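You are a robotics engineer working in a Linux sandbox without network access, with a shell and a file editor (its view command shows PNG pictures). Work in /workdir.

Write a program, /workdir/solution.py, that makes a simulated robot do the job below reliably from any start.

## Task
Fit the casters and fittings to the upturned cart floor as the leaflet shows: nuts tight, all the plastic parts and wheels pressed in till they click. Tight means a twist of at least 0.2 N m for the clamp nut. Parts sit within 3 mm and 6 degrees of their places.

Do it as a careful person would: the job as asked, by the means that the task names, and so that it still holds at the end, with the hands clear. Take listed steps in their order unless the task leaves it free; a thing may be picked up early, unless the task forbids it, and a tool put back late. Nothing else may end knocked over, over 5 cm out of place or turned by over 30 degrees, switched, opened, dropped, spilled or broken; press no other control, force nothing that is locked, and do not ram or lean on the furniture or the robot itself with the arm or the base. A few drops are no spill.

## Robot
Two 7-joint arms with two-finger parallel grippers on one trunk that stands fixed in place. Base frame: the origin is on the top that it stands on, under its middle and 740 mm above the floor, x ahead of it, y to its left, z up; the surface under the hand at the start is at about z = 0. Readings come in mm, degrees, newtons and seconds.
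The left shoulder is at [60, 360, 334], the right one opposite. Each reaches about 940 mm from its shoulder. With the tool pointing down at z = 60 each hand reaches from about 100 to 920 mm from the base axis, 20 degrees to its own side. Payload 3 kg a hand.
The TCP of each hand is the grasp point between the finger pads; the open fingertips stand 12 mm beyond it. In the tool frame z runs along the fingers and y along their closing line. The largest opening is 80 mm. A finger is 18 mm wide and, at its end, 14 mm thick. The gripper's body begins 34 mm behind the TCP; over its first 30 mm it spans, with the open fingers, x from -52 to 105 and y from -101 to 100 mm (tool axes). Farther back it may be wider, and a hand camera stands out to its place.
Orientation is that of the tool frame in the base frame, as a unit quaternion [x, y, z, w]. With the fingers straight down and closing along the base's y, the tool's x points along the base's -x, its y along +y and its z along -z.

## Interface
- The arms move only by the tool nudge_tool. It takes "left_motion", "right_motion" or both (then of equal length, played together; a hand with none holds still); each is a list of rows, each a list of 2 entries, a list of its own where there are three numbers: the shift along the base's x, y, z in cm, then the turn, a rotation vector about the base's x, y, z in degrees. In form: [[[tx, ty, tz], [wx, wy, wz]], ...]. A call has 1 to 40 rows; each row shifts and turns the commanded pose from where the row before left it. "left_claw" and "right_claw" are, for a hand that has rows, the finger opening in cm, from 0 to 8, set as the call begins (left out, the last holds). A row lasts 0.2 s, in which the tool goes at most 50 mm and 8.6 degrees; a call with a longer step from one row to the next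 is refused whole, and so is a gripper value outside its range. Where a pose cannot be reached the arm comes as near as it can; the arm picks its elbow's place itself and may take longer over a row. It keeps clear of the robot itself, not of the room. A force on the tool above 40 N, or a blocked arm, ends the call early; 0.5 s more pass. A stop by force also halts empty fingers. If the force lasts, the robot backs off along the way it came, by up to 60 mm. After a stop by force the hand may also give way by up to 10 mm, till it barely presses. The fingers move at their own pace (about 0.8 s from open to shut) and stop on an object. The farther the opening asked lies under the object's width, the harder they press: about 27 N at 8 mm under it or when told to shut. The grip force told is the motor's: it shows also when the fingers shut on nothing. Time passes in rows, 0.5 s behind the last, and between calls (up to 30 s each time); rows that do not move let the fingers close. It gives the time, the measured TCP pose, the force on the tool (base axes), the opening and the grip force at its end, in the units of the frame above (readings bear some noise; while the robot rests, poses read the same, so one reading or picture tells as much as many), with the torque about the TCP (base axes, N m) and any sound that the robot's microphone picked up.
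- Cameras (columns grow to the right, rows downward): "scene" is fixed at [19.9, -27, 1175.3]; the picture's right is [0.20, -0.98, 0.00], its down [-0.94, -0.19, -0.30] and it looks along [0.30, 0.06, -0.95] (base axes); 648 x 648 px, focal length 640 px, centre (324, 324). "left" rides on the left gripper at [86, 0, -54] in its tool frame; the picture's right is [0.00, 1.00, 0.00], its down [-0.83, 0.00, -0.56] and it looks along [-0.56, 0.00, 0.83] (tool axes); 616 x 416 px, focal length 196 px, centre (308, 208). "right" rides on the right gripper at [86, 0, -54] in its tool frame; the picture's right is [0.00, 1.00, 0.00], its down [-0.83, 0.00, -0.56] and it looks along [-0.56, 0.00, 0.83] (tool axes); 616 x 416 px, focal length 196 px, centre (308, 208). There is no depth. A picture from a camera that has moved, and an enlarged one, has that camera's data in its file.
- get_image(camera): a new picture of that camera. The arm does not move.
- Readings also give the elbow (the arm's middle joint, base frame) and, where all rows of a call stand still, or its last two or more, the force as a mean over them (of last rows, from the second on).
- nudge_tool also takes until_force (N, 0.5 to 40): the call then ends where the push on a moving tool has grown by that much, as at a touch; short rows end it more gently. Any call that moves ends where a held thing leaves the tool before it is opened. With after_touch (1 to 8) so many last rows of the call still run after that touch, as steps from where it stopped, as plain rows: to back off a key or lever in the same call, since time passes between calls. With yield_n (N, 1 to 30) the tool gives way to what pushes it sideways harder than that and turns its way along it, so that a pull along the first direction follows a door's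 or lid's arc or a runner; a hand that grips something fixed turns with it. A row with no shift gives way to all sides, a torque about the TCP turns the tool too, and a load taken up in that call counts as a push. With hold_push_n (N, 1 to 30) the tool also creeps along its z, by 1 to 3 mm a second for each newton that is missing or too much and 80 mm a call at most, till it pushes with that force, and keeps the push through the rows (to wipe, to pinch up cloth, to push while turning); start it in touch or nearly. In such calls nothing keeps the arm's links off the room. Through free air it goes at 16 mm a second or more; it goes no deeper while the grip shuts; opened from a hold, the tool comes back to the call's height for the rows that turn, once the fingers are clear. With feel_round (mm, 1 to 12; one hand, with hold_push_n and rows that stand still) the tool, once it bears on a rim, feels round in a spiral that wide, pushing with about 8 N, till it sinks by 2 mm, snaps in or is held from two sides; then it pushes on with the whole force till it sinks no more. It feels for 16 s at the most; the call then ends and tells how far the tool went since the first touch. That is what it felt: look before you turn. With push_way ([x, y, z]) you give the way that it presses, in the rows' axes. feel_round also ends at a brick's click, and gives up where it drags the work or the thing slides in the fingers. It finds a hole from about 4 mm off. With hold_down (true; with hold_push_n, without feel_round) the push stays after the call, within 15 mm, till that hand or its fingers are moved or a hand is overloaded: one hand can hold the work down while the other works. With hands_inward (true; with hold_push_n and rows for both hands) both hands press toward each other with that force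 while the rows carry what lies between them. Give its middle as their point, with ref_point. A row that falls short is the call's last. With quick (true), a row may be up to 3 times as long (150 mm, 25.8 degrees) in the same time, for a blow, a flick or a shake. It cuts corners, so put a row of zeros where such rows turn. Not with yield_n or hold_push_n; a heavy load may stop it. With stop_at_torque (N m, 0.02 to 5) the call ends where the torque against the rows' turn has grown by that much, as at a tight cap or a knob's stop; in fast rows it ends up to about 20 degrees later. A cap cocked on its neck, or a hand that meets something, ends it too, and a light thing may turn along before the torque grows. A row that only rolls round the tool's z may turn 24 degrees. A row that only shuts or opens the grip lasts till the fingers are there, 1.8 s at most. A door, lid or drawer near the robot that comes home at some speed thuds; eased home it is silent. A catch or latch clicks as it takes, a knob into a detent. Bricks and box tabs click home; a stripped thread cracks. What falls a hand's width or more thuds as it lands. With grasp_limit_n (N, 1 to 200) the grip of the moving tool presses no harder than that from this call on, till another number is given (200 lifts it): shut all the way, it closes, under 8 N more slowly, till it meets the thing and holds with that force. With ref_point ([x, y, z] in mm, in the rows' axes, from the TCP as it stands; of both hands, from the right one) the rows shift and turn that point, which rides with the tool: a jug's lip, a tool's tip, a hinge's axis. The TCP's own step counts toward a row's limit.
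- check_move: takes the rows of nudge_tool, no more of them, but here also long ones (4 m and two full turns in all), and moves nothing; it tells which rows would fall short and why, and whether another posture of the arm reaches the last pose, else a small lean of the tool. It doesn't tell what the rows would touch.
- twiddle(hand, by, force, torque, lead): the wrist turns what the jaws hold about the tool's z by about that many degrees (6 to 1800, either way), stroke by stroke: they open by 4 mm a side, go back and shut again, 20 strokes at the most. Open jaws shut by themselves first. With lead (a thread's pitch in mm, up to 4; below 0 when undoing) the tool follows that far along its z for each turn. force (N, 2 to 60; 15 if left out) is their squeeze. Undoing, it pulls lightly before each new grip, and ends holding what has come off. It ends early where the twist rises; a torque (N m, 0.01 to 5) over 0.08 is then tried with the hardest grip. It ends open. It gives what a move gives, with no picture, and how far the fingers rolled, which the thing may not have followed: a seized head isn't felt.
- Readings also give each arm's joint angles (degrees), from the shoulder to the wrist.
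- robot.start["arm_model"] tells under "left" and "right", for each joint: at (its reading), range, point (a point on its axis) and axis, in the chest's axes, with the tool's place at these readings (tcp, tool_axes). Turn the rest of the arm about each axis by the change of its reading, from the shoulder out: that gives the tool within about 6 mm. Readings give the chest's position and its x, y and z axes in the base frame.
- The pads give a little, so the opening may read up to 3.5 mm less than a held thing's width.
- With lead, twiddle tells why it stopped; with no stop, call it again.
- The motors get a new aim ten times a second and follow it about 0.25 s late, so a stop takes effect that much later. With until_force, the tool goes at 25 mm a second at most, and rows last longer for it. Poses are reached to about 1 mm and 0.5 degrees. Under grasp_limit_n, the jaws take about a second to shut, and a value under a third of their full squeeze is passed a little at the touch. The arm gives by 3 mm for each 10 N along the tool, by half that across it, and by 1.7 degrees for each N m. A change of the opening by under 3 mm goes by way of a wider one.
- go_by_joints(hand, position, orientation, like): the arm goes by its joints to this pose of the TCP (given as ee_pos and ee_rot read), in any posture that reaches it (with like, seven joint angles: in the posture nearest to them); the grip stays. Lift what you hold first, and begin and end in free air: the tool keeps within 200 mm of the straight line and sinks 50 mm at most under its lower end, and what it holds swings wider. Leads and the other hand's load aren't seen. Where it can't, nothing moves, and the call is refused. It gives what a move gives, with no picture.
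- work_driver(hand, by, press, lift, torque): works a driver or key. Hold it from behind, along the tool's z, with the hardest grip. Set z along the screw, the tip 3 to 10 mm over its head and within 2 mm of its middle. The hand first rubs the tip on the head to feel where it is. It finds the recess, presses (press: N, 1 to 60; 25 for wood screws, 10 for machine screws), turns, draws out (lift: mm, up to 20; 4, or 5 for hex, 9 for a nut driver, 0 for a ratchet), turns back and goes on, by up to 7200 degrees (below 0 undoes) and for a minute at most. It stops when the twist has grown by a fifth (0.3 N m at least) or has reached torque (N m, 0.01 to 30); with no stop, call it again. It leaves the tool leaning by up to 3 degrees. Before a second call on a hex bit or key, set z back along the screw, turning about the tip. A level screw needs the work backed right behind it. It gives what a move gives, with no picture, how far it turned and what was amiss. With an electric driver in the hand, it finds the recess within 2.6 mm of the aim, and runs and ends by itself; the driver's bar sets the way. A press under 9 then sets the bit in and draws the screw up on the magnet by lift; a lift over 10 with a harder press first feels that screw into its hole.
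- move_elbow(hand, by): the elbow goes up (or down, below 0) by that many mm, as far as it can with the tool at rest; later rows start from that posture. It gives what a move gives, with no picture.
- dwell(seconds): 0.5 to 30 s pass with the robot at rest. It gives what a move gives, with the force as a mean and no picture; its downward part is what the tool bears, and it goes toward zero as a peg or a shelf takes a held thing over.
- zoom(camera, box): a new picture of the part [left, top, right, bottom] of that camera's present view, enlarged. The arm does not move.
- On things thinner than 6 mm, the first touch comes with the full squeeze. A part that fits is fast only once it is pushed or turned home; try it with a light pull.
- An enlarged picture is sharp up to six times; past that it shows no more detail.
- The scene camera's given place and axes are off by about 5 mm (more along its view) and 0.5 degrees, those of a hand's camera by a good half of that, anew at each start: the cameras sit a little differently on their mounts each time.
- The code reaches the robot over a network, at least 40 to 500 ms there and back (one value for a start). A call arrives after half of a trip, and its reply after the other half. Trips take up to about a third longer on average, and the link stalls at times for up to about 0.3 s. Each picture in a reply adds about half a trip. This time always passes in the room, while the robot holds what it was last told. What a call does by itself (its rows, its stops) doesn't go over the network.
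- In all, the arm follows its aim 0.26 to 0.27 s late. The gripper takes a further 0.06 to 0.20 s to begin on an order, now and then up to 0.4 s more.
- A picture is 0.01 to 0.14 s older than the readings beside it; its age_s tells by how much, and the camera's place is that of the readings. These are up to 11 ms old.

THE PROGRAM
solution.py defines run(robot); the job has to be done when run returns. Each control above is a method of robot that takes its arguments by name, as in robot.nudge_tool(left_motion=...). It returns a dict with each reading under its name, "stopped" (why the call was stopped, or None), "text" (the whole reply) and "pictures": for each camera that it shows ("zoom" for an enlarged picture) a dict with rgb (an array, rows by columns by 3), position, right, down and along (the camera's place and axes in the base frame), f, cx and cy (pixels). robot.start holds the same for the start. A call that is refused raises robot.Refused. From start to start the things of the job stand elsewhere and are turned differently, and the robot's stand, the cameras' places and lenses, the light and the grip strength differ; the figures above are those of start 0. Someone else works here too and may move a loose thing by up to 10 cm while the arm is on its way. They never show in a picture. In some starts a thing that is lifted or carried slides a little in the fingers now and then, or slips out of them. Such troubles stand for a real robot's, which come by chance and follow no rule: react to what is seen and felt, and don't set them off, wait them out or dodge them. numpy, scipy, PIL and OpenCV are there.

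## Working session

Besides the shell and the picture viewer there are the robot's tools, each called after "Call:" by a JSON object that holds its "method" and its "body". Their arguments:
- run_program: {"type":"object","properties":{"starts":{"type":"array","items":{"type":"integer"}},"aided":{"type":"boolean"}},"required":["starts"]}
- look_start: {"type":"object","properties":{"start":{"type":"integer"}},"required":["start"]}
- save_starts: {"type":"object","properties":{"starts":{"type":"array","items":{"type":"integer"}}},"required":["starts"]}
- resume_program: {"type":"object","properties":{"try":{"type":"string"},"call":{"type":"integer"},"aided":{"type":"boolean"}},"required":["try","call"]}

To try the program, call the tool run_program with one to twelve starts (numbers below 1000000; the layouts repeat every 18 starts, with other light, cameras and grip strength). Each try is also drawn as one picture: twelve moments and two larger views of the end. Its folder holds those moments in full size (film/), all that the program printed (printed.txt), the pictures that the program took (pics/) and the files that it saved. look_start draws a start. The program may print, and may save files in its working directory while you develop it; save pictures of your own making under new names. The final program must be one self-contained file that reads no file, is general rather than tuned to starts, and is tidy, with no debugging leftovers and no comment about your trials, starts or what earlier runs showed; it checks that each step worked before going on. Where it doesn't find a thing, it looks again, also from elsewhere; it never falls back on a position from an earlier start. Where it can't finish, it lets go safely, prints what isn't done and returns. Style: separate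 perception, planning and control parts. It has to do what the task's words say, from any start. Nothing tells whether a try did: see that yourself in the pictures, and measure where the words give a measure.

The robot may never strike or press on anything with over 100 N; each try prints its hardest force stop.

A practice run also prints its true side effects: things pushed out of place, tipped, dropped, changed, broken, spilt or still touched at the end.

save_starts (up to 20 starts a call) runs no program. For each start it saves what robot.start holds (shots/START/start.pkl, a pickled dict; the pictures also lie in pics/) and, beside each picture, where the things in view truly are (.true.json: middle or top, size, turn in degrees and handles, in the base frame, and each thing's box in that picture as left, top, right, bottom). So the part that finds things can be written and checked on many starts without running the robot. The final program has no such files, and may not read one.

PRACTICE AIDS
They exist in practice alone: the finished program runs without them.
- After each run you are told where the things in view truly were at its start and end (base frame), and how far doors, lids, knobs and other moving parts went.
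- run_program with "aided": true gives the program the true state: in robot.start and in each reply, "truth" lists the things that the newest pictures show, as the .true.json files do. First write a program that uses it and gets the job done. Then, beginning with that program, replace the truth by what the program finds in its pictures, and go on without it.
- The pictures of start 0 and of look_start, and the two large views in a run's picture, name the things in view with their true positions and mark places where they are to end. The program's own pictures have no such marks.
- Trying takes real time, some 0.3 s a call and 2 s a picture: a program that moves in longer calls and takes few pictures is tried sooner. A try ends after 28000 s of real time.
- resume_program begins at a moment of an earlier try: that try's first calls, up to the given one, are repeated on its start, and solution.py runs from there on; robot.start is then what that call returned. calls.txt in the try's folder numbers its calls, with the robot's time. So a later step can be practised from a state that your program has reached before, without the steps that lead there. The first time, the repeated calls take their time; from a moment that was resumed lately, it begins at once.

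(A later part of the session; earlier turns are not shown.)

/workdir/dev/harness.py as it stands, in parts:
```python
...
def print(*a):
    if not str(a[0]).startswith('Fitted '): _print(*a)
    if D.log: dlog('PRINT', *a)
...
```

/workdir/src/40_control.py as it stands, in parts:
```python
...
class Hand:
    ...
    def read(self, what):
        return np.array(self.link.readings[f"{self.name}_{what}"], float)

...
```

View /workdir/runs/049_start55/film.png

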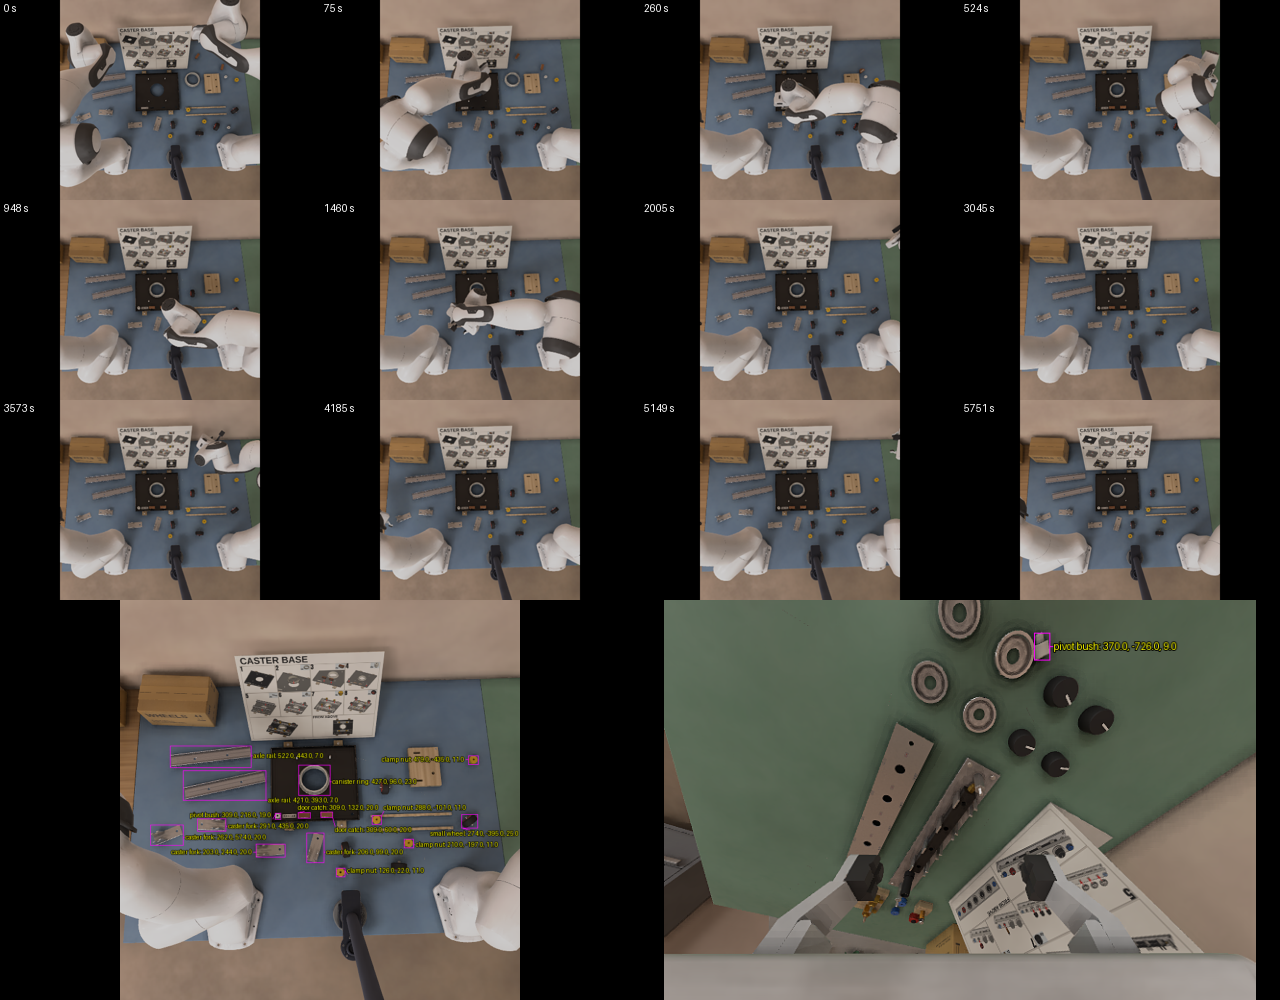

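```bash
cd /workdir && cat src/30_planning.py
```

```text
# ======================================================================================================
# Planning
# ======================================================================================================

FINGER_POINTS, BODY_POINTS = surface(FINGER, 3.5), surface(HAND_BODY, 12)
TALLEST_PART = 50.0
TRAVEL_LEVELS = (0, 70, 85, 100, 115, 135, 170, 220, 280, 350, 420)
ASTRAY = np.array([2, 2, 0, 0, 0, 4])                # how far from its place a part that is set down may come to lie
FITS = ((6.0, 4, 0), (3.5, 2, 5), (2.0, 1, 16))      # the play of each finger, the margin round it, the cost


def finger_points(opening, shut_to=np.inf):
    """Points on both fingers, also where they sweep as they shut."""
    faces = FINGER_POINTS[FINGER_POINTS[:, 1] < 1]
    points = np.concatenate([FINGER_POINTS + [0, opening / 2, 0]]
                            + [faces + [0, gap / 2, 0] for gap in np.arange(min(shut_to, opening), opening, 12)])
    return np.r_[points, points * [1, -1, 1]]


def between(start, end, shift_step, turn_step):
    """Evenly spaced poses after start, up to end."""
    step = step_between(start, end)
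    count = max(1, int(np.ceil(max(norm(step[:3]) / shift_step, norm(step[3:]) / turn_step))))
    return [moved(start, step * (number + 1) / count) for number in range(count)]


def traced(poses, shift_step, turn_step):
    legs = (between(start, end, shift_step, turn_step) for start, end in zip(poses, poses[1:]))
    return np.array([poses[0], *itertools.chain(*legs)])


def thinned(poses):
    """As few of the poses as rows of full length allow."""
    steps = np.array([step_between(start, end) for start, end in zip(poses, poses[1:])])
    stride = max(1, int(1 / max(norm(steps[:, :3], axis=1).max() / 45, norm(steps[:, 3:], axis=1).max() / 8, 1e-3)))
    return poses[:0:-stride][::-1]


class Room:
    """A map of heights. What is clear of it can also come and go straight from above."""
    CORNER, SIZE = (-150, -950), (1100, 1900)

    def __init__(self, solids):
        triangles = np.concatenate(solids)
        heights = np.zeros(self.SIZE, np.float32)
        corners = ((triangles[..., :2] - self.CORNER)[..., ::-1] * 8).round().astype(np.int32)
        tops = triangles[..., 2].max(axis=1)
        for index in np.argsort(tops):
            cv2.fillConvexPoly(heights, corners[index], float(tops[index]), shift=3)
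        self._maps = {0: heights}

    def heights(self, points, margin):
        """The highest thing within a margin of each point."""
        if margin not in self._maps:
            square = round(0.41 * margin)
            self._maps[margin] = cv2.dilate(cv2.dilate(self._maps[0], np.ones((2 * square + 1,) * 2)),
                                            cv2.getStructuringElement(cv2.MORPH_CROSS, (3, 3)), iterations=margin - square)
        rows, columns = ((points[..., axis] + (0.5 - self.CORNER[axis])).astype(np.int32) for axis in (0, 1))
        return self._maps[margin].take(rows * self.SIZE[1] + columns, mode="clip")

    def clear(self, poses, points, margin, headroom):
        """Which of the poses keep all the points, given in the pose's frame, clear."""
        free = np.ones(len(poses), bool)
        poses, points = poses[:, :3].astype(np.float32), np.c_[points, np.ones(len(points))].astype(np.float32)
        for sample in (points[::32], points[::6], points):
            left = np.flatnonzero(free)
            for index in np.array_split(left, 1 + len(left) * len(sample) // 50000):
                world = (poses[index] @ sample.T).swapaxes(1, 2)
                free[index] = np.all(world[..., 2] > self.heights(world, margin) + headroom, axis=1)
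        return free


ROBOT_ROOM = Room([lathe([(radius, 1500), (0, 1500)], *place, sides=60)            # what the arms keep their hands out of
                   for place, radius in ((FEET[0], 103), (FEET[1], 103), ((0, 0), 35.5))])


class Arm:
    """The kinematics of one arm. A posture is a row of seven joint angles."""
    EASY = np.array([0.0, 10.0, 0.0, 118.0, 0.0, 52.0, 0.0])

    def __init__(self, start, hand):
        model = start["arm_model"][hand]
        chest = frame(start["chest axes"], start["chest position"])
        self.at, (self.low, self.high) = np.array(model["at"]), np.array(model["range"], float).T
        self.axes, self.pivots = np.array(model["axis"]) @ chest[:3, :3].T, apply(chest, model["point"])
        self.tool = chest @ frame(model["tool_axes"], model["tcp"])
        self.twists = np.zeros((7, 4, 4))
        self.twists[:, :3, :3] = np.cross(np.eye(3), self.axes[:, None])
        self.twists[:, :3, 3] = np.cross(self.pivots, self.axes)

    def forward(self, postures):
        """The tool's pose, the joints' axes and the joints' pivots for each posture."""
        angles = np.radians(postures - self.at).T[..., None, None]
        twists = self.twists[:, None]
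        links = np.stack(list(itertools.accumulate(np.eye(4) + np.sin(angles) * twists + (1 - np.cos(angles)) * twists @ twists,
                                                   np.matmul)), axis=1)
        lines = links[..., :3, :3] @ np.stack([self.axes, self.pivots], axis=2)
        return links[:, -1] @ self.tool, lines[..., 0], lines[..., 1] + links[..., :3, 3]

    def solve(self, poses, seeds=None):
        """Postures with the elbow up that reach the poses, and the room (degrees) that each has to the nearest limit."""
        if seeds is None:
            seeds = np.tile(self.EASY, (len(poses), 1))
            bearing = heading((poses[:, :3, 3] - 200 * poses[:, :3, 2] - self.pivots[0]).T)
            seeds[:, 0] = bearing * np.sign(self.axes[0, 2])
            seeds[:, 6] = (heading(poses[:, :3, 1].T) - 90 - bearing) * np.sign(self.axes[6, 2])
        postures, middle = np.array(seeds, float), (self.low + self.high) / 2
        for _ in range(20):
            postures[:, :6] = np.clip(postures[:, :6], self.low[:6], self.high[:6])
            tools, axes, pivots = self.forward(postures)
            twist = np.cross(tools[:, :3, :3], poses[:, :3, :3], axis=1).sum(axis=2) / 2
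            miss = np.c_[(poses - tools)[:, :3, 3] / 300, twist][..., None]
            jacobian = np.concatenate([np.cross(axes, tools[:, None, :3, 3] - pivots) / 300, axes], axis=2).swapaxes(1, 2)
            drift = np.radians(middle - postures)[..., None] * np.array([0, 0, 0.3, 0, 0.05, 0, 0])[:, None]
            step = drift + jacobian.swapaxes(1, 2) @ np.linalg.solve(jacobian @ jacobian.swapaxes(1, 2) + 1e-3 * np.eye(6),
                                                                     miss - jacobian @ drift)
            postures += np.degrees(step[..., 0] / np.maximum(1, np.abs(step).max(axis=1) / 0.35))
        postures[:, 6] = (postures[:, 6] - middle[6] + 180) % 360 + middle[6] - 180
        slack = np.minimum(postures - self.low, self.high - postures).min(axis=1)
        return postures, np.where(norm(miss[..., 0], axis=1) < 0.01, slack, -1)

    def clear(self, room, postures):
        """Which of the postures keep the forearm and the wrist clear."""
        tools, _, pivots = self.forward(postures)
        points = np.concatenate([np.linspace(pivots[:, 3], pivots[:, 5], 5, axis=1), apply(tools, [WRIST])], axis=1)
        return np.all(points[..., 2] > room.heights(points, 75) + 70, axis=1)


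def grips_on(thing, holds):
    """The tool poses that take a thing by the holds, and what each costs for being shallow or off balance."""
    poses, costs = [np.zeros((0, 4, 4))], [np.zeros(0)]
    pose, balance = thing.pose, apply(thing.pose, thing.kind.balance)
    if thing.kind.yaws == ROUND and abs(pose[2, 2]) > 0.99:          # so that one grip points straight at the nearer arm's foot
        outward = min((pose[:2, 3] - foot for foot in FEET), key=norm)
        pose = moved(pose, np.r_[0, 0, 0, 0, 0, heading(outward) - heading(pose[:, 0])])
    for hold, side in itertools.product(holds, (1, -1)):
        axis = side * pose[:3, :3] @ hold.axis
        if abs(axis[2]) > 0.25:
            continue
        patch, down = apply(pose, hold.patch), unit(axis * axis[2] - UP)
        for pitch in hold.pitches:
            tool = frame([np.cross(axis, down), axis, down], patch.mean(axis=0)) @ turn(y=pitch)
            local = apply(inv(tool), patch)
            sideways = np.arange(-5, 6) * 4.0
            offsets = np.array([(x, 0, local[:, 2].min() + depth - FINGER_TIP) for depth in np.arange(3, 22, 1.5)
                                for x in sideways[np.abs(sideways) < np.abs(local[:, 0]).max() + 4.5]])
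            x, _, z = np.moveaxis(local - offsets[:, None], -1, 0)
            touched = (np.abs(x) < PAD_HALF_WIDTH - 1) & (z > PAD_ROOT) & (z < FINGER_TIP - 0.4)
            count = np.maximum(touched.sum(axis=1), 1)
            contact = touched @ patch / count[:, None]
            good = count >= 0.24 * count.max()
            cost = (hold.cost + 5 * (count.max() / count - 1) + 0.5 * np.abs((touched * x).sum(axis=1) / count)
                    + 0.25 * norm((contact - balance)[:, :2], axis=1) + 0.02 * np.abs(offsets[:, 0]))
            tools = np.tile(tool, (len(offsets), 1, 1))
            tools[:, :3, 3] = apply(tool, offsets)
            poses.append(tools[good])
            costs.append(cost[good])
    return np.concatenate(poses), np.concatenate(costs)


def pinches_on(thing):
    """(width, tool poses, costs) of grips across the whole of a part, in whatever way it lies."""
    balance, grips = apply(thing.pose, thing.kind.balance), {}
    points = apply(thing.pose, surface(thing.kind.shape.triangles, 1.5))
    points = points[norm(points - balance, axis=1) < 70]
    for yaw, pitch in itertools.product(range(0, 360, 10), (0, 20, -20, 40)):
        tool = tool_pose(balance, yaw, pitch)
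        local = apply(inv(tool), points)
        for x, depth in itertools.product((0, -6, 6, -12, 12, -24, 24, -36, 36), (5, 8, 11, 14, 17)):
            around = local[np.abs(local[:, 0] - x) < PAD_HALF_WIDTH + 1]
            slab = around[np.abs(around[:, 0] - x) < PAD_HALF_WIDTH - 1]
            if len(slab) < 20:
                continue
            tip = slab[:, 2].min() + depth
            pinched = slab[slab[:, 2] < tip]
            low, high = pinched[:, 1].min(), pinched[:, 1].max()
            one, other = pinched[pinched[:, 1] < low + 0.8][:, ::2], pinched[pinched[:, 1] > high - 0.8][:, ::2]
            offset = np.maximum(np.maximum(one.min(axis=0) - other.max(axis=0), other.min(axis=0) - one.max(axis=0)), 0)
            skew = np.degrees(np.arctan2(norm(offset), high - low))
            flare = np.ptp(around[around[:, 2] < tip + 2, 1]) - (high - low)
            if skew < 35 and flare < 3 and 1 < high - low < 68:
                pose = tool @ shift(x, (low + high) / 2, tip - FINGER_TIP)
                cost = 0.6 * skew + 5 * flare + 60 / depth + 0.25 * norm((apply(pose, (0, 0, 8)) - balance)[:2])
                grips.setdefault(2 * np.ceil((high - low) / 2), []).append((pose, cost))
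    return [(width, *map(np.array, zip(*found))) for width, found in grips.items()]


def lean_of(poses):
    return np.degrees(np.arccos(np.clip(-poses[..., 2, 2], -1, 1)))


@dataclass
class Goal:
    """The poses at which a part may be let go, with what each costs."""
    poses: np.ndarray
    costs: np.ndarray
    lean: float = 75.0                               # the most that the hand may lean there
    exact: bool = False                              # rules out the rough holds
    anyhow: bool = False                             # any grip will do, as it doesn't matter how the part comes to lie


@dataclass
class Transfer:
    """How a part is taken from where it lies to a target."""
    cost: float
    hand: str
    grip: np.ndarray                                 # the tool in the part's frame
    width: float
    play: float                                      # of each finger as the part is taken
    way_out: list                                    # where the part goes, in its own frame, before it can be lifted
    target: np.ndarray
    release_play: float
    anyhow: bool


class Planner:
    def __init__(self, start):
        self.arms = {hand: Arm(start, hand) for hand in HANDS}
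        self.region = np.ones(PLAN.shape[:2], bool)
        self.surroundings = []
        self.shunned = []                            # (hand, pose) that turned out not to work
        self.unlucky = []                            # (hand, pose) at which something went wrong, maybe by chance
        self.visited = []                            # the things as they were set down, since the last one was fitted
        self._postures, self._room = {}, (None, None)

    def set_table(self, region):
        """Takes note of the table, of the wall behind it and of the room that the things on the tables beside it may take."""
        (_, right), (back, left) = PLAN[region].min(axis=0), PLAN[region].max(axis=0)
        self.region = region
        self.surroundings = [box((back + 20, 1200), (-1200, 1200), (0, 900))] + [
            box((x, 1200), ys, (0, 125)) for x, gap in ((0, 170), (back - 200, 40))
            for ys in ((left + gap, 1200), (-1200, right - gap))]

    def room(self, things):
        key = [(thing.kind, thing.pose.tobytes()) for thing in things]
        if key != self._room[0]:
            self._room = key, Room(self.surroundings + [thing.triangles for thing in things])
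        return self._room[1]

    def reach_cost(self, hand, room, poses):
        """What it costs the arm to reach each pose from above; infinite where it can't."""
        if not len(poses):
            return np.zeros(0)
        keys = np.c_[poses[:, :3, 1:3].reshape(-1, 6) * 20, poses[:, :3, 3] / 25].round().astype(int)
        arm, keys = self.arms[hand], [(hand, key.tobytes()) for key in keys]
        new = {key: pose for key, pose in zip(keys, poses) if key not in self._postures}
        if new:
            postures, slack = arm.solve(np.array(list(new.values())))
            slack = np.minimum(slack, arm.solve(shift(z=70) @ np.array(list(new.values())), postures)[1])
            self._postures.update(zip(new, np.c_[postures, slack]))
        solved = np.array([self._postures[key] for key in keys])
        postures, slack = solved[:, :7], solved[:, 7]
        costs = np.where((slack > 4) & arm.clear(room, postures),
                         0.02 * np.maximum(30 - slack, 0) ** 2 + 0.02 * np.abs(postures[:, [0, 2, 4]]).sum(axis=1), np.inf)
        to_other_arm = norm(apply(poses, [WRIST])[:, 0, :2] - self.arms[HANDS[hand == "left"]].pivots[0, :2], axis=1)
        costs += np.where(to_other_arm > 220, 0.15 * np.maximum(350 - to_other_arm, 0), np.inf)
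        for marked, near, there in ((self.shunned, 30, np.inf), (self.unlucky, 6, 0)):
            for other in [pose for name, pose in marked if name == hand]:
                angles, distances = norm(rotation_of(poses @ inv(other)), axis=1), norm((poses - other)[:, :2, 3], axis=1)
                costs[(angles < 18) & (distances < 40)] += near
                costs[(angles < 4) & (distances < 2)] += there
        return costs

    @staticmethod
    def body_clear(room, poses):
        free = room.clear(poses, BODY_POINTS, 7, 4)
        free[free] = ROBOT_ROOM.clear(poses[free], BODY_POINTS, 0, 0)
        return free

    def fit_cost(self, room, poses, width):
        """What it costs the hand to fit in at each pose, and the play that its fingers can have there."""
        costs, plays = np.full(len(poses), np.inf), np.zeros(len(poses))
        index = np.arange(len(poses))
        for number, (play, margin, cost) in enumerate(FITS[::-1]):
            index = index[room.clear(poses[index], finger_points(width + 2 * play, width), margin, 0.7 + margin / 2)]
            if number == 0:
                index = index[self.body_clear(room, poses[index])]
            costs[index], plays[index] = cost + 0.15 * lean_of(poses[index]), play
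        index = np.flatnonzero(plays)
        costs[index] += 10 * ~room.clear(shift(z=70) @ poses[index], BODY_POINTS, 15, 10)    # close to something tall
        cramped = index[~ROBOT_ROOM.clear(poses[index], finger_points(width + 4), 2, 0)]   # wide open, they may straddle the foot
        wide = (room.clear(poses[cramped], finger_points(80, width), 2, 1.7)
                & ROBOT_ROOM.clear(poses[cramped], finger_points(80), 2, 0))
        costs[cramped] += np.where(wide, 15, np.inf)
        plays[cramped] = wide * (80 - width) / 2
        return costs, plays

    def ways_out(self, thing, others):
        """The ways (lists of poses) by which a part can come from under the floor; one empty way if it lies free."""
        floor = next(other for other in others if other.kind is FLOOR)
        plate, points = Room([floor.triangles]), surface(thing.kind.shape.triangles, 4)
        if thing.middle[2] > FLOOR_TOP + 5 or plate.clear(thing.pose[None], points, 1, -3)[0]:
            return [[]]
        below = Room([other.triangles for other in others if other.triangles[..., 2].min() < FLOOR_UNDERSIDE])
        world = apply(thing.pose, points)
        away = heading(thing.middle - world[plate.heights(world, 1) > 0].mean(axis=0))
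        ways = [[shift(*apply(turn(z=away + angle), (length, 0, 0))) @ thing.pose]
                for length in (6, 12, 20, 30, 45, 60, 80, 110, 150) for angle in sorted(range(-180, 180, 15), key=abs)]
        hole = floor.pose[:3, 3]
        for side in (1, -1) if norm((thing.middle - hole)[:2]) < HOLE_RADIUS else ():
            reach = thing.kind.shape.corners[:, 1].max()
            end = shift(*(hole - thing.middle)[:2]) @ thing.pose @ shift(y=-side * (reach + 8))
            way = [shift(z=angle / 30) @ end @ turn(x=side * angle) @ shift(y=side * reach) for angle in range(0, 41, 8)]
            ends = apply(way[-1], [(0, -reach, 1), (0, reach, 1)])
            ways.append(way + [shift(*(hole - ends.mean(axis=0))[:2]) @ way[-1]])

        def passes(way):
            world = apply(traced([thing.pose] + way, 4, 4), points)
            under = (world[..., 2] < FLOOR_UNDERSIDE + 0.5) | (world[..., 2] > plate.heights(world, 0) - 1)
            bumps = np.sum(~under | (world[..., 2] < below.heights(world, 1) - 2), axis=1)
            return bumps[-1] == 0 and bumps.max() <= bumps[0]
        ends_free = plate.clear(np.array([way[-1] for way in ways]), points, max(3, round(thing.kind.shape.radius / 14)), -3)
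        return list(itertools.islice((way for way, free in zip(ways, ends_free) if free and passes(way)), 4)) or [[]]

    def transfer(self, thing, others, goal, favoured=None, limit=np.inf):
        """The cheapest Transfer of a part to a goal, if there is one that costs less than the limit."""
        room, itself = self.room(others), Room([thing.triangles])
        ways, best = self.ways_out(thing, others), None
        holds = [hold for hold in thing.kind.holds if not (hold.rough and goal.exact)]
        grips = [(width, *grips_on(thing, [hold for hold in holds if hold.width == width]))
                 for width in sorted({hold.width for hold in holds})]
        for width, picks, costs in grips + (pinches_on(thing) if goal.anyhow else []):
            least = costs + 0.15 * lean_of(picks)
            for chunk in np.array_split(np.argsort(least), 1 + len(costs) // 500):
                if not len(chunk) or least[chunk[0]] > limit - 3:
                    break
                chunk = chunk[itself.clear(picks[chunk], finger_points(width + 12, width + 7), 1, 1)
                              & itself.clear(picks[chunk], BODY_POINTS, 7, 3)]
                for plan in self._pair(thing, room, picks[chunk], costs[chunk], width, ways, goal):
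                    plan.cost += 3 * (plan.hand != favoured)
                    if plan.cost < limit:
                        best, limit = plan, plan.cost
        return best

    def _pair(self, thing, room, picks, costs, width, ways, goal):
        """For each hand, the best combination of one of the picks with one of the goal's poses."""
        fit, plays = self.fit_cost(room, picks, width)
        grips, way_numbers = inv(thing.pose) @ picks, np.full(len(picks), -1)
        for number, way in enumerate(ways):
            index = np.flatnonzero(np.isfinite(fit) & (way_numbers < 0))
            for pose in traced([thing.pose] + way, 6, 6)[1:]:
                tools = pose @ grips[index]
                index = index[room.clear(tools, finger_points(width), 2, 0.7) & self.body_clear(room, tools)]
            way_numbers[index] = number
        for hand in HANDS:
            index = np.flatnonzero(way_numbers >= 0)
            pick_costs = costs[index] + fit[index] + 2 * way_numbers[index] + self.reach_cost(hand, room, picks[index])
            index, pick_costs = index[np.isfinite(pick_costs)], pick_costs[np.isfinite(pick_costs)]
            places = (goal.poses @ grips[index, None]).reshape(-1, 4, 4)
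            totals = (pick_costs[:, None] + goal.costs).ravel()
            usable = np.flatnonzero((lean_of(places) < goal.lean) & (np.abs(places[:, 2, 1]) < 0.3))
            place_costs, release_plays = self.fit_cost(room, places[usable], width)
            place_costs[np.isfinite(place_costs)] += self.reach_cost(hand, room, places[usable][np.isfinite(place_costs)])
            if np.isfinite(place_costs).any():
                best = np.argmin(totals[usable] + place_costs)
                pick, target = index[usable[best] // len(goal.poses)], goal.poses[usable[best] % len(goal.poses)]
                way_out = [inv(thing.pose) @ pose for pose in ways[way_numbers[pick]]]
                yield Transfer(totals[usable[best]] + place_costs[best], hand, grips[pick], width, plays[pick], way_out,
                               target, release_plays[best], goal.anyhow)

    def resting_places(self, thing, others, rest, away_from=None):
        """Poses with the tilt of rest, on the roomiest parts of the table near a part."""
        room, kind = self.room(others), thing.kind
        spare = ndimage.distance_transform_edt(self.region & (room.heights(PLAN, 2) < 1)) * PLAN_STEP
        worth = (np.minimum(spare, 110) - 0.03 * norm(PLAN - thing.middle[:2], axis=2)
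                 - 0.3 * np.maximum(np.abs(PLAN[..., 0] - 450) - 130, 0))
        if away_from is not None:
            worth[norm(PLAN - away_from[:2], axis=2) < 250] = -np.inf
        poses = []
        for _ in range(6):
            spot = PLAN[np.unravel_index(worth.argmax(), worth.shape)]
            worth[norm(PLAN - spot, axis=2) < 70] = -np.inf
            poses += [shift(*spot) @ turn(z=yaw) @ kind.grounded(rest) for yaw in range(0, kind.period(rest), 45)]
        for other in [thing, *self.visited]:
            poses = [pose for pose in poses if other.kind is not kind or kind.gap(pose, other.pose) > kind.shape.radius / 2]
        poses = np.reshape(poses, (-1, 4, 4))
        return poses[room.clear(poses, kind.shape.skin, 15, -1)]

    @staticmethod
    def set_down(kind, places):
        """The goal of leaving a part at one of the places. On its side it may be let go aslant and drop flat."""
        poses, costs = [], []
        for number, place in enumerate(places):
            for slant in (0, 22, -22) if kind.lie(place) else [0]:
                pose = place @ turn(x=slant)
                pose[2, 3] -= apply(pose, kind.shape.corners)[:, 2].min()
                poses += list(pose @ kind.likes)
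                costs += [0.3 * number + 0.3 * abs(slant)] * len(kind.likes)
        return Goal(np.reshape(poses, (-1, 4, 4)), np.array(costs))

    def next_move(self, thing, others, goal, favoured=None):
        """(Transfer, whether it ends at the goal). Where the direct way is poor or shut, it leads to a stopover."""
        kind, goals = thing.kind, [goal]
        plan = self.transfer(thing, others, goal, favoured)
        if plan and plan.cost < 42:
            return plan, True
        limit, direct = plan.cost - 10 if plan else np.inf, plan

        def leads_on(place):
            """Whether the part can go on from a place, even if it comes to lie a little off."""
            return all(any(self.transfer(Thing(kind, moved(place, side * ASTRAY)), others, each, limit=min(limit, 45))
                           for each in goals) for side in (1, -1))

        for rest in kind.rests[:3:2] if kind.lie(thing.pose) else kind.rests[:1]:
            good, stopovers = filter(leads_on, self.resting_places(thing, others, rest)), []
            while len(stopovers) < 3 and (places := list(itertools.islice(good, 4))):
                stopovers.append(self.set_down(kind, places))
                if plan := self.transfer(thing, others, stopovers[-1], favoured, limit + 10):
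                    return plan, False
            goals += stopovers
        return direct, True

    def dump(self, thing, others, away_from=None):
        """The goal of leaving a part on the table with the tilt that it has."""
        places = self.resting_places(thing, others, thing.pose, away_from)
        poses = (places[:, None] @ thing.kind.likes[::3] if thing.kind.period(thing.pose) == 15 else places).reshape(-1, 4, 4)
        return Goal(poses, np.linspace(0, 6, len(poses)), anyhow=True)

    def move_aside(self, thing, others, away_from=None, favoured=None):
        """A Transfer that takes a part out of the way, or None."""
        for lie in [] if thing.askew else sorted({0, thing.kind.lie(thing.pose)}):
            places = self.resting_places(thing, others, thing.kind.rests[lie], away_from)
            plan = self.transfer(thing, others, self.set_down(thing.kind, places), favoured, 70)
            if plan:
                return plan
        return self.transfer(thing, others, self.dump(thing, others, away_from), favoured)

    def put_down(self, hand, thing, others, tool, width):
        """Tool poses at which a hand can leave the part that it holds on the table, the best first."""
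        room, goal = self.room(others), self.dump(thing, others)
        tools = goal.poses @ inv(thing.pose) @ tool
        costs = goal.costs + self.fit_cost(room, shift(z=8) @ tools, width)[0] + self.reach_cost(hand, room, tools)
        return [tools[index] for index in np.argsort(costs)[:3] if np.isfinite(costs[index])]

    def blockers(self, thing, others, goal):
        """The loose parts that have to go before a part can be moved on."""
        def possible(gone):
            return self.next_move(thing, [other for other in others if other not in gone], goal)[0]
        distances = {other: min(norm(other.middle - place) for place in (thing.middle, goal.poses[0, :3, 3]))
                     - other.kind.shape.radius for other in others if other.kind in PARTS and not other.fitted}
        gone = sorted((other for other in distances if distances[other] < 150), key=distances.get)
        if not possible(gone):
            return []
        for other in gone[::-1]:
            if possible([each for each in gone if each is not other]):
                gone.remove(other)
        return gone

    def fits(self, things, pose, width):
        """Whether there is just room for a hand that holds something of that width."""
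        room = self.room(things)
        return room.clear(pose[None], finger_points(width + 2), 0, 0)[0] and room.clear(pose[None], BODY_POINTS, 3, 2)[0]

    def stance(self, things, poses, costs, opening, margin, favoured, hands=HANDS):
        """(hand, pose) for the cheapest of the poses that an empty hand can take."""
        room = self.room(things)
        free = room.clear(poses, finger_points(opening), margin, margin / 2) & self.body_clear(room, poses)
        totals = np.array([costs[free] + self.reach_cost(hand, room, poses[free]) + 5 * (hand != favoured) for hand in hands])
        if not np.isfinite(totals).any():
            raise Trouble("there is no room for the hand")
        hand, best = np.unravel_index(totals.argmin(), totals.shape)
        return hands[hand], poses[free][best]

    def way_to_unwind(self, hand, things, start, points):
        """A way to where the upper arm stands upright, as there the shoulder can turn back with the tool at rest."""
        foot = self.arms[hand].pivots[0, :2]
        bearing = np.clip(heading(apply(start, WRIST)[:2] - foot), -50, 50)
        for level, radius in ((200, 480), (270, 520), (350, 550)):
            way = [shift(z=max(level - start[2, 3], 0)) @ start,
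                   tool_pose(apply(shift(*foot) @ turn(z=bearing), (radius, 0, level)), heading(start[:3, 1]) - 90)]
            if self.room(things).clear(traced(way, 20, 8), np.r_[points, BODY_POINTS], 12, 10).all():
                return way
        return way[:1]

    def routes(self, hand, things, posture, start, goal, points):
        """Ways over everything from above start to above goal, the lowest first.

        They lie between the straight line and the arc that the tool makes when all the joints turn evenly.
        """
        arm, room = self.arms[hand], self.room(things)
        points, seeds = np.r_[points, BODY_POINTS], np.array([posture, arm.solve(goal[None])[0][0]])
        for margin, level, straightness in itertools.product((12, 5), TRAVEL_LEVELS, (0.7, 0.3, 0)):
            ends = np.array([shift(z=max(level - pose[2, 3], 0)) @ pose for pose in (start, goal)])
            postures = np.linspace(*arm.solve(ends, seeds)[0], 25)
            poses = arm.forward(postures)[0]
            poses[:, :3, 3] += (np.linspace(*ends[:, :3, 3], 25) - poses[:, :3, 3]) * [straightness, straightness, 1]
            poses[[0, -1]] = ends
            high = norm(ends[0, :2, 3] - ends[1, :2, 3]) < 40 or apply(poses, points)[..., 2].min() > TALLEST_PART + 5
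            if high and room.clear(poses, points, margin, 10).all():
                postures, slack = arm.solve(poses, postures)
                if slack[1:].min() > 0 and arm.clear(room, postures).all():
                    yield poses
```

```bash
cd /workdir && cat src/40_control.py && sed -n 268,318p src/50_job.py && cat dev/harness.py | head -150
```

```text
# ======================================================================================================
# Control
# ======================================================================================================

STILL = [[0.0, 0.0, 0.0], [0.0, 0.0, 0.0]]


class Link:
    """The robot, with its newest readings and the sounds heard since they were last cleared."""

    def __init__(self, robot):
        self.robot, self.readings, self.heard = robot, robot.start, ""

    @property
    def clicked(self):
        return "snap" in self.heard or "click" in self.heard

    def call(self, control, **arguments):
        try:
            reply = getattr(self.robot, control)(**arguments)
        except self.robot.Refused as refusal:
            raise Trouble(f"{control} was refused: {refusal}") from refusal
        if "left_ee_pos" in reply:
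            self.readings = reply
            self.heard += reply.get("heard") or ""
        return reply


def rows_along(poses):
    steps = (step_between(start, end) for start, end in zip(poses, poses[1:]))
    return [[(step[:3] / 10).tolist(), step[3:].tolist()] for step in steps]


class Hand:
    """One arm with its gripper and its camera."""

    def __init__(self, link, name):
        self.link, self.name, self.mount = link, name, Mount()
        self.lens = link.robot.start["pictures"][name]

    def read(self, what):
        return np.array(self.link.readings[f"{self.name}_{what}"], float)

    @property
    def pose(self):
        return frame(Rotation.from_quat(self.read("ee_rot")).as_matrix().T, self.read("ee_pos"))

    @property
    def opening(self):
        return float(self.read("gripper_width"))

    @property
    def yaw(self):
        return heading(self.pose[:3, 1]) - 90

    def play(self, rows, opening=None, **options):
        """Plays the rows; gives the reason if they were stopped."""
        if opening is not None:
            options[f"{self.name}_claw"] = float(np.clip(opening, 0, 80)) / 10
        for first in range(0, len(rows), 40):
            stopped = self.link.call("nudge_tool", **{f"{self.name}_motion": rows[first:first + 40]}, **options)["stopped"]
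            if stopped:
                return re.split(r"[.;]\s", stopped)[0]
        return None

    def rows_to(self, poses, shift_step=45.0, turn_step=8.0):
        return rows_along(traced([self.pose, *poses], shift_step, turn_step))

    def check(self, poses):
        return self.link.call("check_move", **{f"{self.name}_motion": rows_along([self.pose, *poses])})["text"]

    def reaches(self, poses):
        return "would fall short" not in self.check(poses)

    def can_take(self, pose):
        """Whether any posture of the arm reaches a pose."""
        return "no clear posture" not in self.check([pose])

    def holds(self, width=None):
        """Whether the fingers are shut on something, of about that width if one is given."""
        return self.opening > 0.8 and self.read("gripper_force") > 5 and (width is None or -6 < self.opening - width < 3)

    def height_over(self, pose):
        return self.pose[2, 3] - pose[2, 3]

    def move(self, *poses, speed=45.0, **options):
        """Goes through the poses; anything that keeps the tool from the last of them is Trouble."""
        for way in (poses, poses[-1:]):
            stopped = self.play(self.rows_to(way, speed), **options)
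            miss = step_between(self.pose, poses[-1])
            if stopped or norm(miss[:3]) > 20:
                break
            if norm(miss[:3]) < 5 and norm(miss[3:]) < 3:
                return
        raise Trouble(f"the {self.name} hand didn't get there: {stopped or 'it fell short'}")

    def settle(self, pose, point=(0, 0, 0), tolerance=0.7):
        """Brings a point of the tool's frame to where a pose puts it.

        The arm moves in steps of about a millimetre; a short lift and return takes out a part of a step by chance.
        """
        for _ in range(7):
            twist = step_between(self.pose, pose)[3:]
            twist[np.abs(twist) < 0.5] = 0
            miss = apply(pose, point) - apply(moved(self.pose, np.r_[0, 0, 0, twist]), point)
            if norm(miss[:2]) < tolerance and abs(miss[2]) < 1.2 and not twist.any():
                break
            step = np.r_[np.round(miss / 1.1), twist]
            lift = shift(z=0 if step.any() else 3)
            self.play(self.rows_to([lift @ self.pose, moved(self.pose, step)], 2, 3))

    def lower(self, pose, force, speed=5.0):
        """Goes toward a pose until it meets something; gives the height that is left."""
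        self.play(self.rows_to([pose], speed), until_force=force)
        return self.height_over(pose)

    def push_down(self, force, seconds, **options):
        self.play([STILL] * round(seconds / 0.2), hold_push_n=force, push_way=[0, 0, -1], **options)

    def rub(self, direction, force):
        """Slides 2 mm to and fro while pushing down."""
        rows = [[(0.05 * way * direction).tolist(), STILL[1]] for way in [1] * 4 + [-1] * 8 + [1] * 4]
        self.play(rows, hold_push_n=force, push_way=[0, 0, -1])

    def twist(self, torque):
        """Shuts the fingers and turns them clockwise, a little at a time; gives the highest twist (N m) that they met."""
        self.grip(0)
        highest = 0.0
        for _ in range(6):
            self.play([[STILL[0], [0.0, 0.0, -1.0]]] * 3 + [STILL] * 2)
            highest = max(highest, self.read("moment")[2])
            if highest >= torque:
                break
        return highest

    def grip(self, opening):
        self.play([STILL], opening)
        return self.opening

    def picture(self):
        return View(self.link.call("get_image", camera=self.name)["pictures"][self.name], self.mount, self.opening)

    def close_up(self, point, radius):
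        """An enlarged picture of what lies within a radius of a point."""
        x, y, depth = apply(inv(self.pose @ CAMERA_IN_TOOL), point)
        size = np.array(self.lens["rgb"].shape[1::-1])
        half = size / 2 * np.clip(2 * self.lens["f"] * radius / max(depth, 1) / size[1], 1 / 6, 1)
        middle = np.clip(size / 2 + self.lens["f"] * np.array([x, y]) / max(depth, 1), half, size - half)
        reply = self.link.call("zoom", camera=self.name, box=np.r_[middle - half, middle + half].round().astype(int).tolist())
        return View(reply["pictures"]["zoom"], self.mount, self.opening)


def move_both(hands, poses):
    """Takes both hands straight to their poses at once."""
    steps = [step_between(hand.pose, pose) for hand, pose in zip(hands, poses)]
    count = int(max(max(norm(step[:3]) / 45, norm(step[3:]) / 8) for step in steps)) + 1
    rows = {f"{hand.name}_motion": [[(step[:3] / 10 / count).tolist(), (step[3:] / count).tolist()]] * count + [STILL] * 2
            for hand, step in zip(hands, steps)}
    stopped = hands[0].link.call("nudge_tool", **rows, left_claw=8, right_claw=8)["stopped"]
    if stopped:
        raise Trouble(f"the hands were stopped: {stopped}")
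        self.astray = thing.middle
        if not self.refit(views, thing):
            self.planner.shunned.append((hand.name, thing.pose @ plan.grip))
            raise Trouble(f"the {thing.kind.name} doesn't show where it was")
        for other in self.loose():
            if other is not thing and views[0].holds(views[0].project(other.middle), 30):
                search = Search(views, other.kind, self.others(other))
                pose = search.refine(views, other.pose, search.screens(other.middle))
                if search.quality(views, pose, search.screens(other.middle)) > SURE:
                    other.pose = pose
        tool, way_out = thing.pose @ plan.grip, [thing.pose @ pose @ plan.grip for pose in plan.way_out]
        play = self.planner.fit_cost(self.planner.room(self.others(thing)), tool[None], plan.width)[1][0]
        change = step_between(before, thing.pose)
        if not play or norm(change[3:]) > 12 or norm(change[:3]) > (max(1.5, thing.kind.shape.radius / 25) if way_out else 12):
            return False
        self.planner.shunned.append((hand.name, tool))       # until it has worked
        if not hand.reaches([shift(z=HOVER) @ tool, tool, *way_out]):
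            return False
        above = shift(z=np.clip(apply(thing.pose, thing.kind.shape.corners)[:, 2].max() + 22 - tool[2, 3], 12, HOVER)) @ tool
        hand.move(shift(z=HOVER) @ tool, opening=plan.width + 2 * play)
        for pose in (above, tool):
            stopped = hand.play(hand.rows_to([pose], 5), until_force=4)
            if hand.height_over(pose) > (2.5 if stopped else 6):
                raise Trouble(f"the fingers didn't get down to the {thing.kind.name}")
            hand.settle(pose)
        hand.grip(0)
        if not hand.holds(None if plan.anyhow else plan.width):
            hand.grip(plan.width + 2 * play)
            raise Trouble(f"the fingers didn't get hold of the {thing.kind.name}")
        self.things.remove(thing)
        self.load = Load(thing, plan, inv(plan.grip), [tool, *way_out][-1])
        if way_out:
            hand.move(*way_out, speed=5, until_force=20)
        self.lift()
        self.planner.shunned.pop()
        return True

    def lift(self):
        """Lifts the held part. One that is wedged comes out under a light pull that is kept up."""
        hand, start = self.hand, self.hand.pose
        if hand.play(hand.rows_to([shift(z=z) @ start for z in (1, 2, 3, 4, 30)]), until_force=9):
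            heights = []
            while hand.holds() and hand.height_over(start) < 25:
                hand.play([STILL] * 40, hold_push_n=10, push_way=[0, 0, 1])
                heights.append(hand.height_over(start))
                if len(heights) > 3 and heights[-1] < heights[-4] + 0.7:
                    raise Trouble(f"the {self.load.thing.kind.name} is stuck")
        self.check_hold()

    def check_hold(self):
        if not self.hand.holds(None if self.load.plan.anyhow else self.load.plan.width):

# ---- development harness ----
import pickle, time, traceback, os, re, glob
np.set_printoptions(precision=2, suppress=True, linewidth=250)
KINDS = {k.name: k for k in PARTS + (FLOOR, BATTENS, STUDS_AND_LABEL, LEAFLET, CARTON, BLOCK, STRIPS, ARM_FOOT, POST_FOOT)}
class D: n = 0; t0 = time.time(); log = None; views = 0; t = 0
def dlog(*a):
    D.log.write(f"[{D.n} t{D.t:.0f} r{time.time()-D.t0:.0f}] " + ' '.join(str(x) for x in a) + '\n'); D.log.flush()
def yp(T): return f"({T[0,3]:.1f},{T[1,3]:.1f},{T[2,3]:.1f} y{(heading(T[:3,1])+90)%360-180:.1f} p{np.degrees(np.arctan2(T[2,0],-T[2,2])):.1f})"
def fmt(x):
    if isinstance(x, Thing): return f"{x.kind.name}@{x.middle.round(1)}L{x.kind.lie(x.pose)}"
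    if isinstance(x, Transfer): return f"<{x.hand} c{x.cost:.0f} w{x.width} p{x.play},{x.release_play} o{len(x.way_out)} to{yp(x.target@x.grip)}>"
    if isinstance(x, np.ndarray) and x.shape == (4, 4): return yp(x)
    if isinstance(x, (Kind, Hand)): return x.name
    if isinstance(x, (float, np.floating)): return f"{x:.2f}"
    if isinstance(x, (tuple, list)) and len(x) < 7: return '[' + ','.join(fmt(y) for y in x) + ']'
    if isinstance(x, (int, str, bool, np.bool_, type(None))) or isinstance(x, np.ndarray) and x.size < 8: return str(x)
    return '.'
def trace(owner, name, before=False):
    f = getattr(owner, name) if owner else globals()[name]
    def g(*a, **k):
        args = ','.join(fmt(x) for x in a[1 if owner else 0:])
        if before: dlog('>', name, args)
        try: r = f(*a, **k)
        except Trouble as e:
            dlog('!', name, 'TROUBLE', e); raise
        if not before: dlog('=', name, args, '->', fmt(r))
        return r
    if owner: setattr(owner, name, g)
    else: globals()[name] = g
class Proxy:
    def __init__(s, robot): s.r = robot; s.start = robot.start; s.Refused = robot.Refused
    def __getattr__(s, name):
        def call(**k):
            D.n += 1
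            try: r = getattr(s.r, name)(**k)
            except s.Refused as e:
                dlog('REFUSED', name, e); raise
            D.t = r.get('time_s', D.t)
            o = {a: b for a, b in k.items() if not a.endswith('motion') and a not in ('position', 'orientation', 'like', 'push_way', 'box')}
            h = k.get('hand') or ('left' if 'left_motion' in k else 'right')
            if 'left_ee_pos' in r:
                T = frame(Rotation.from_quat(r[h+'_ee_rot']).as_matrix().T, r[h+'_ee_pos'])
                rows = k.get(h+'_motion', []); tot = np.sum([x[0] for x in rows], axis=0)*10 if rows else ''
                extra = [l for l in r['text'].split('\n') if l.strip() and not re.match(r'\s*(stops so far|left_|right_|chest |time_s|heard|(left|right) joints allow)', l) and l != r['stopped']]
                dlog('  ', name[:5], h[0], len(rows), tot, o or '', yp(T), 'F', r[h+'_contact_force'], 'M', r[h+'_moment'], 'w', r[h+'_gripper_width'], ('TOUCH' + r['stopped'][14:18] if 'as much as was asked' in r['stopped'] else r['stopped']) if r['stopped'] else '', ' | '.join(extra)[:400],
                     {a: b for a, b in r.items() if not a.startswith(('stops so far', 'left', 'right', 'chest', 'time_s', 'text', 'truth', 'pictures', 'stopped'))} or '')
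            elif name == 'check_move':
                if 'every row is in reach' not in r['text']: dlog('   check', h, r['text'][:300].replace('\n', ' '))
            return r
        return call
_init = View.__init__
def _view(s, picture, mount, opening):
    _init(s, picture, mount, opening); s.id = D.n
    if D.log: pickle.dump((picture, mount.error, mount.table_colour, opening), open(f'v{D.n}.pkl', 'wb')); dlog('   view', D.n)
View.__init__ = _view
def checkpoint(job):
    pickle.dump(dict(things=[(t.kind.name, t.pose, t.fitted) for t in job.things], floor=job.floor, active=job.active, region=np.packbits(job.planner.region),
                     mounts={n: (h.mount.error, h.mount.table_colour) for n, h in job.hands.items()}, n=D.n, start={k: v for k, v in job.link.robot.start.items() if k != 'pictures'},
                     lens={n: dict(h.lens, rgb=np.zeros(h.lens['rgb'].shape[:2]+(0,))) for n, h in job.hands.items()}, readings=job.link.readings), open(f'cp{D.n}.pkl', 'wb'))
def restore(robot, path):
    c = pickle.load(open(path, 'rb')); robot.start = dict(c['start'], pictures=c['lens']); job = Job(robot); D.n = c['n']
    job.things = [Thing(KINDS[a], b, f) for a, b, f in c['things']]; job.floor = c['floor']; job.active = c['active']; job.link.readings = c['readings']
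    if job.missing(STUDS_AND_LABEL): job.things.append(Thing(STUDS_AND_LABEL, job.floor))
    job.planner.set_table(np.unpackbits(c['region'])[:PLAN.shape[0]*PLAN.shape[1]].reshape(PLAN.shape[:2]) > 0)
    for n, (e, tc) in c['mounts'].items(): job.hands[n].mount.set(e); job.hands[n].mount.table_colour = tc
    return job
_advance = Job.advance
def _adv(s, kind, seat):
    checkpoint(s); dlog('CP', kind.name, seat[:3, 3])
    if STOP and kind.name in STOP: raise SystemExit
    return _advance(s, kind, seat)
Job.advance = _adv
_fih = find_in_hand
def find_in_hand(view, kind, expected):
    r = _fih(view, kind, expected); d = step_between(expected, r[1]); d[:3] = apply(r[1], kind.shape.middle) - apply(expected, kind.shape.middle)
    pickle.dump((kind.name, expected, r[1]), open(f'h{view.id}.pkl', 'wb')); dlog('= in_hand', kind.name, f'q{r[0]:.2f}', d); return r
_near = Search.near
def _nr(s, point, radius, *a):
    r = _near(s, point, radius, *a)
    if len(s.views) == 1: dlog('= near', s.kind.name, f'q{r[0]:.2f}', r[1] is not None and fmt(Thing(s.kind, r[1])), 'was', np.round(point, 1))
    return r
Search.near = _nr
_any = Search.anyhow
def _an(s, point, guesses):
    t = time.process_time(); r = _any(s, point, guesses)
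    if D.log: pickle.dump((s.kind.name, [v.id for v in s.views], [(k.kind.name, k.pose, k.fitted) for k in s.known], point, guesses, r), open(f'a{D.n}.pkl', 'wb'))
    dlog('= anyhow', s.kind.name, f'q{r[0]:.2f}', r[1] is not None and (fmt(Thing(s.kind, r[1])), r[1][2, :3]), 'was', np.round(point, 1), f'cpu {time.process_time()-t:.0f}'); return r
Search.anyhow = _an
for n in ('fit', 'set_aside', 'press', 'unwind', 'take_stock', 'look_at', 'insert', 'recover', 'survey', 'tighten', 'unload', 'look_anew', 'examine'):
    if hasattr(Job, n): trace(Job, n, True)
trace(None, 'calibrate'); _fp = find_parts
def find_parts(views, known, kind, count, region):
    r = _fp(views, known, kind, count, region)
    if count: dlog('= find_parts', kind.name, count, fmt(r))
    return r
_print = print
def print(*a):
    if not str(a[0]).startswith('Fitted '): _print(*a)
    if D.log: dlog('PRINT', *a)
_lo = Job.look_over
def _look_over(s):
    checkpoint(s); dlog('LAST'); return _lo(s)
Job.look_over = _look_over
if QUICK:
    _full = Job.tighten
    def _tight(s, seat):
        if not s.fitted(NUT) and not RESUME: return _full(s, seat)
        s.reach_for(seat[:3, 3] + NUT_GRIP * UP, range(0, 360, 15), 39, 0)
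        s.link.call("twiddle", hand=s.hand.name, by=120, force=25, lead=1.0, torque=0.3)
        s.hand.move(shift(z=45) @ s.hand.pose, speed=15, until_force=12); return 0
    Job.tighten = _tight
def run(robot):
    D.log = open('log.txt', 'w'); robot = Proxy(robot); cv2.setNumThreads(1)
    job = restore(robot, RESUME) if RESUME else Job(robot)
    try: (globals().get('experiment') or Job.work)(job); job.finish()
    except SystemExit: pass
    except Exception as e: print('EXC', repr(e)); dlog(traceback.format_exc())
    dlog('mounts', [h.mount.error for h in job.hands.values()])
    print('fitted', sum(t.fitted for t in job.things), 'calls', D.n, f'sim {D.t:.0f} real {time.time()-D.t0:.0f} cpu {time.process_time():.0f} rss', __import__('resource').getrusage(0).ru_maxrss//1024)
```

```bash
cd /workdir && python - <<'E'
import re,json,glob,os
for r in ('049_start54','049_start55'):
    L=open(f'runs/{r}/calls.txt').read().splitlines()
    print(r,len(L),[l for l in L if not re.match(r'^\d+ [\d.]+ s \w+$',l)][:10])
print(sorted(os.listdir('runs/049_start54/pics'))[:12], len(os.listdir('runs/049_start54/pics')))
print(open(sorted(glob.glob('runs/049_start54/pics/*.json'))[20]).read()[:600])
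print(os.listdir('runs/049_start54/film'))
E
grep -n twiddle runs/049_start54/calls.txt | cut -d: -f2 | tr '\n' ';'
```

```text
049_start54 969 []
049_start55 2566 []
['000_left.json', '000_left.png', '000_right.json', '000_right.png', '000_scene.json', '000_scene.png', '003_left.json', '003_left.png', '004_right.json', '004_right.png', '007_left.json', '007_left.png'] 174
{"position": [415.5, 191.7, 108.9], "right": [0.8411, 0.5409, -0.0012], "down": [0.4469, -0.6937, 0.5649], "along": [0.3048, -0.4756, -0.8252], "f": 329.7, "cx": 447.7, "cy": 96.1, "age_s": 0.133}
['10_2039s.png', '11_2292s.png', '07_1000s.png', '08_1305s.png', '01_41s.png', '09_1584s.png', '05_457s.png', '00_0s.png', '03_176s.png', '04_287s.png', '02_123s.png', '06_724s.png']
583 1064.7 s twiddle;584 1115.8 s twiddle;587 1169.0 s twiddle;589 1182.6 s twiddle;681 1389.3 s twiddle;687 1444.9 s twiddle;689 1497.1 s twiddle;691 1512.7 s twiddle;771 1703.1 s twiddle;774 1755.6 s twiddle;779 1810.0 s twiddle;781 1824.4 s twiddle;825 1935.3 s twiddle;828 1987.9 s twiddle;830 2038.8 s twiddle;832 2062.8 s twiddle;
```

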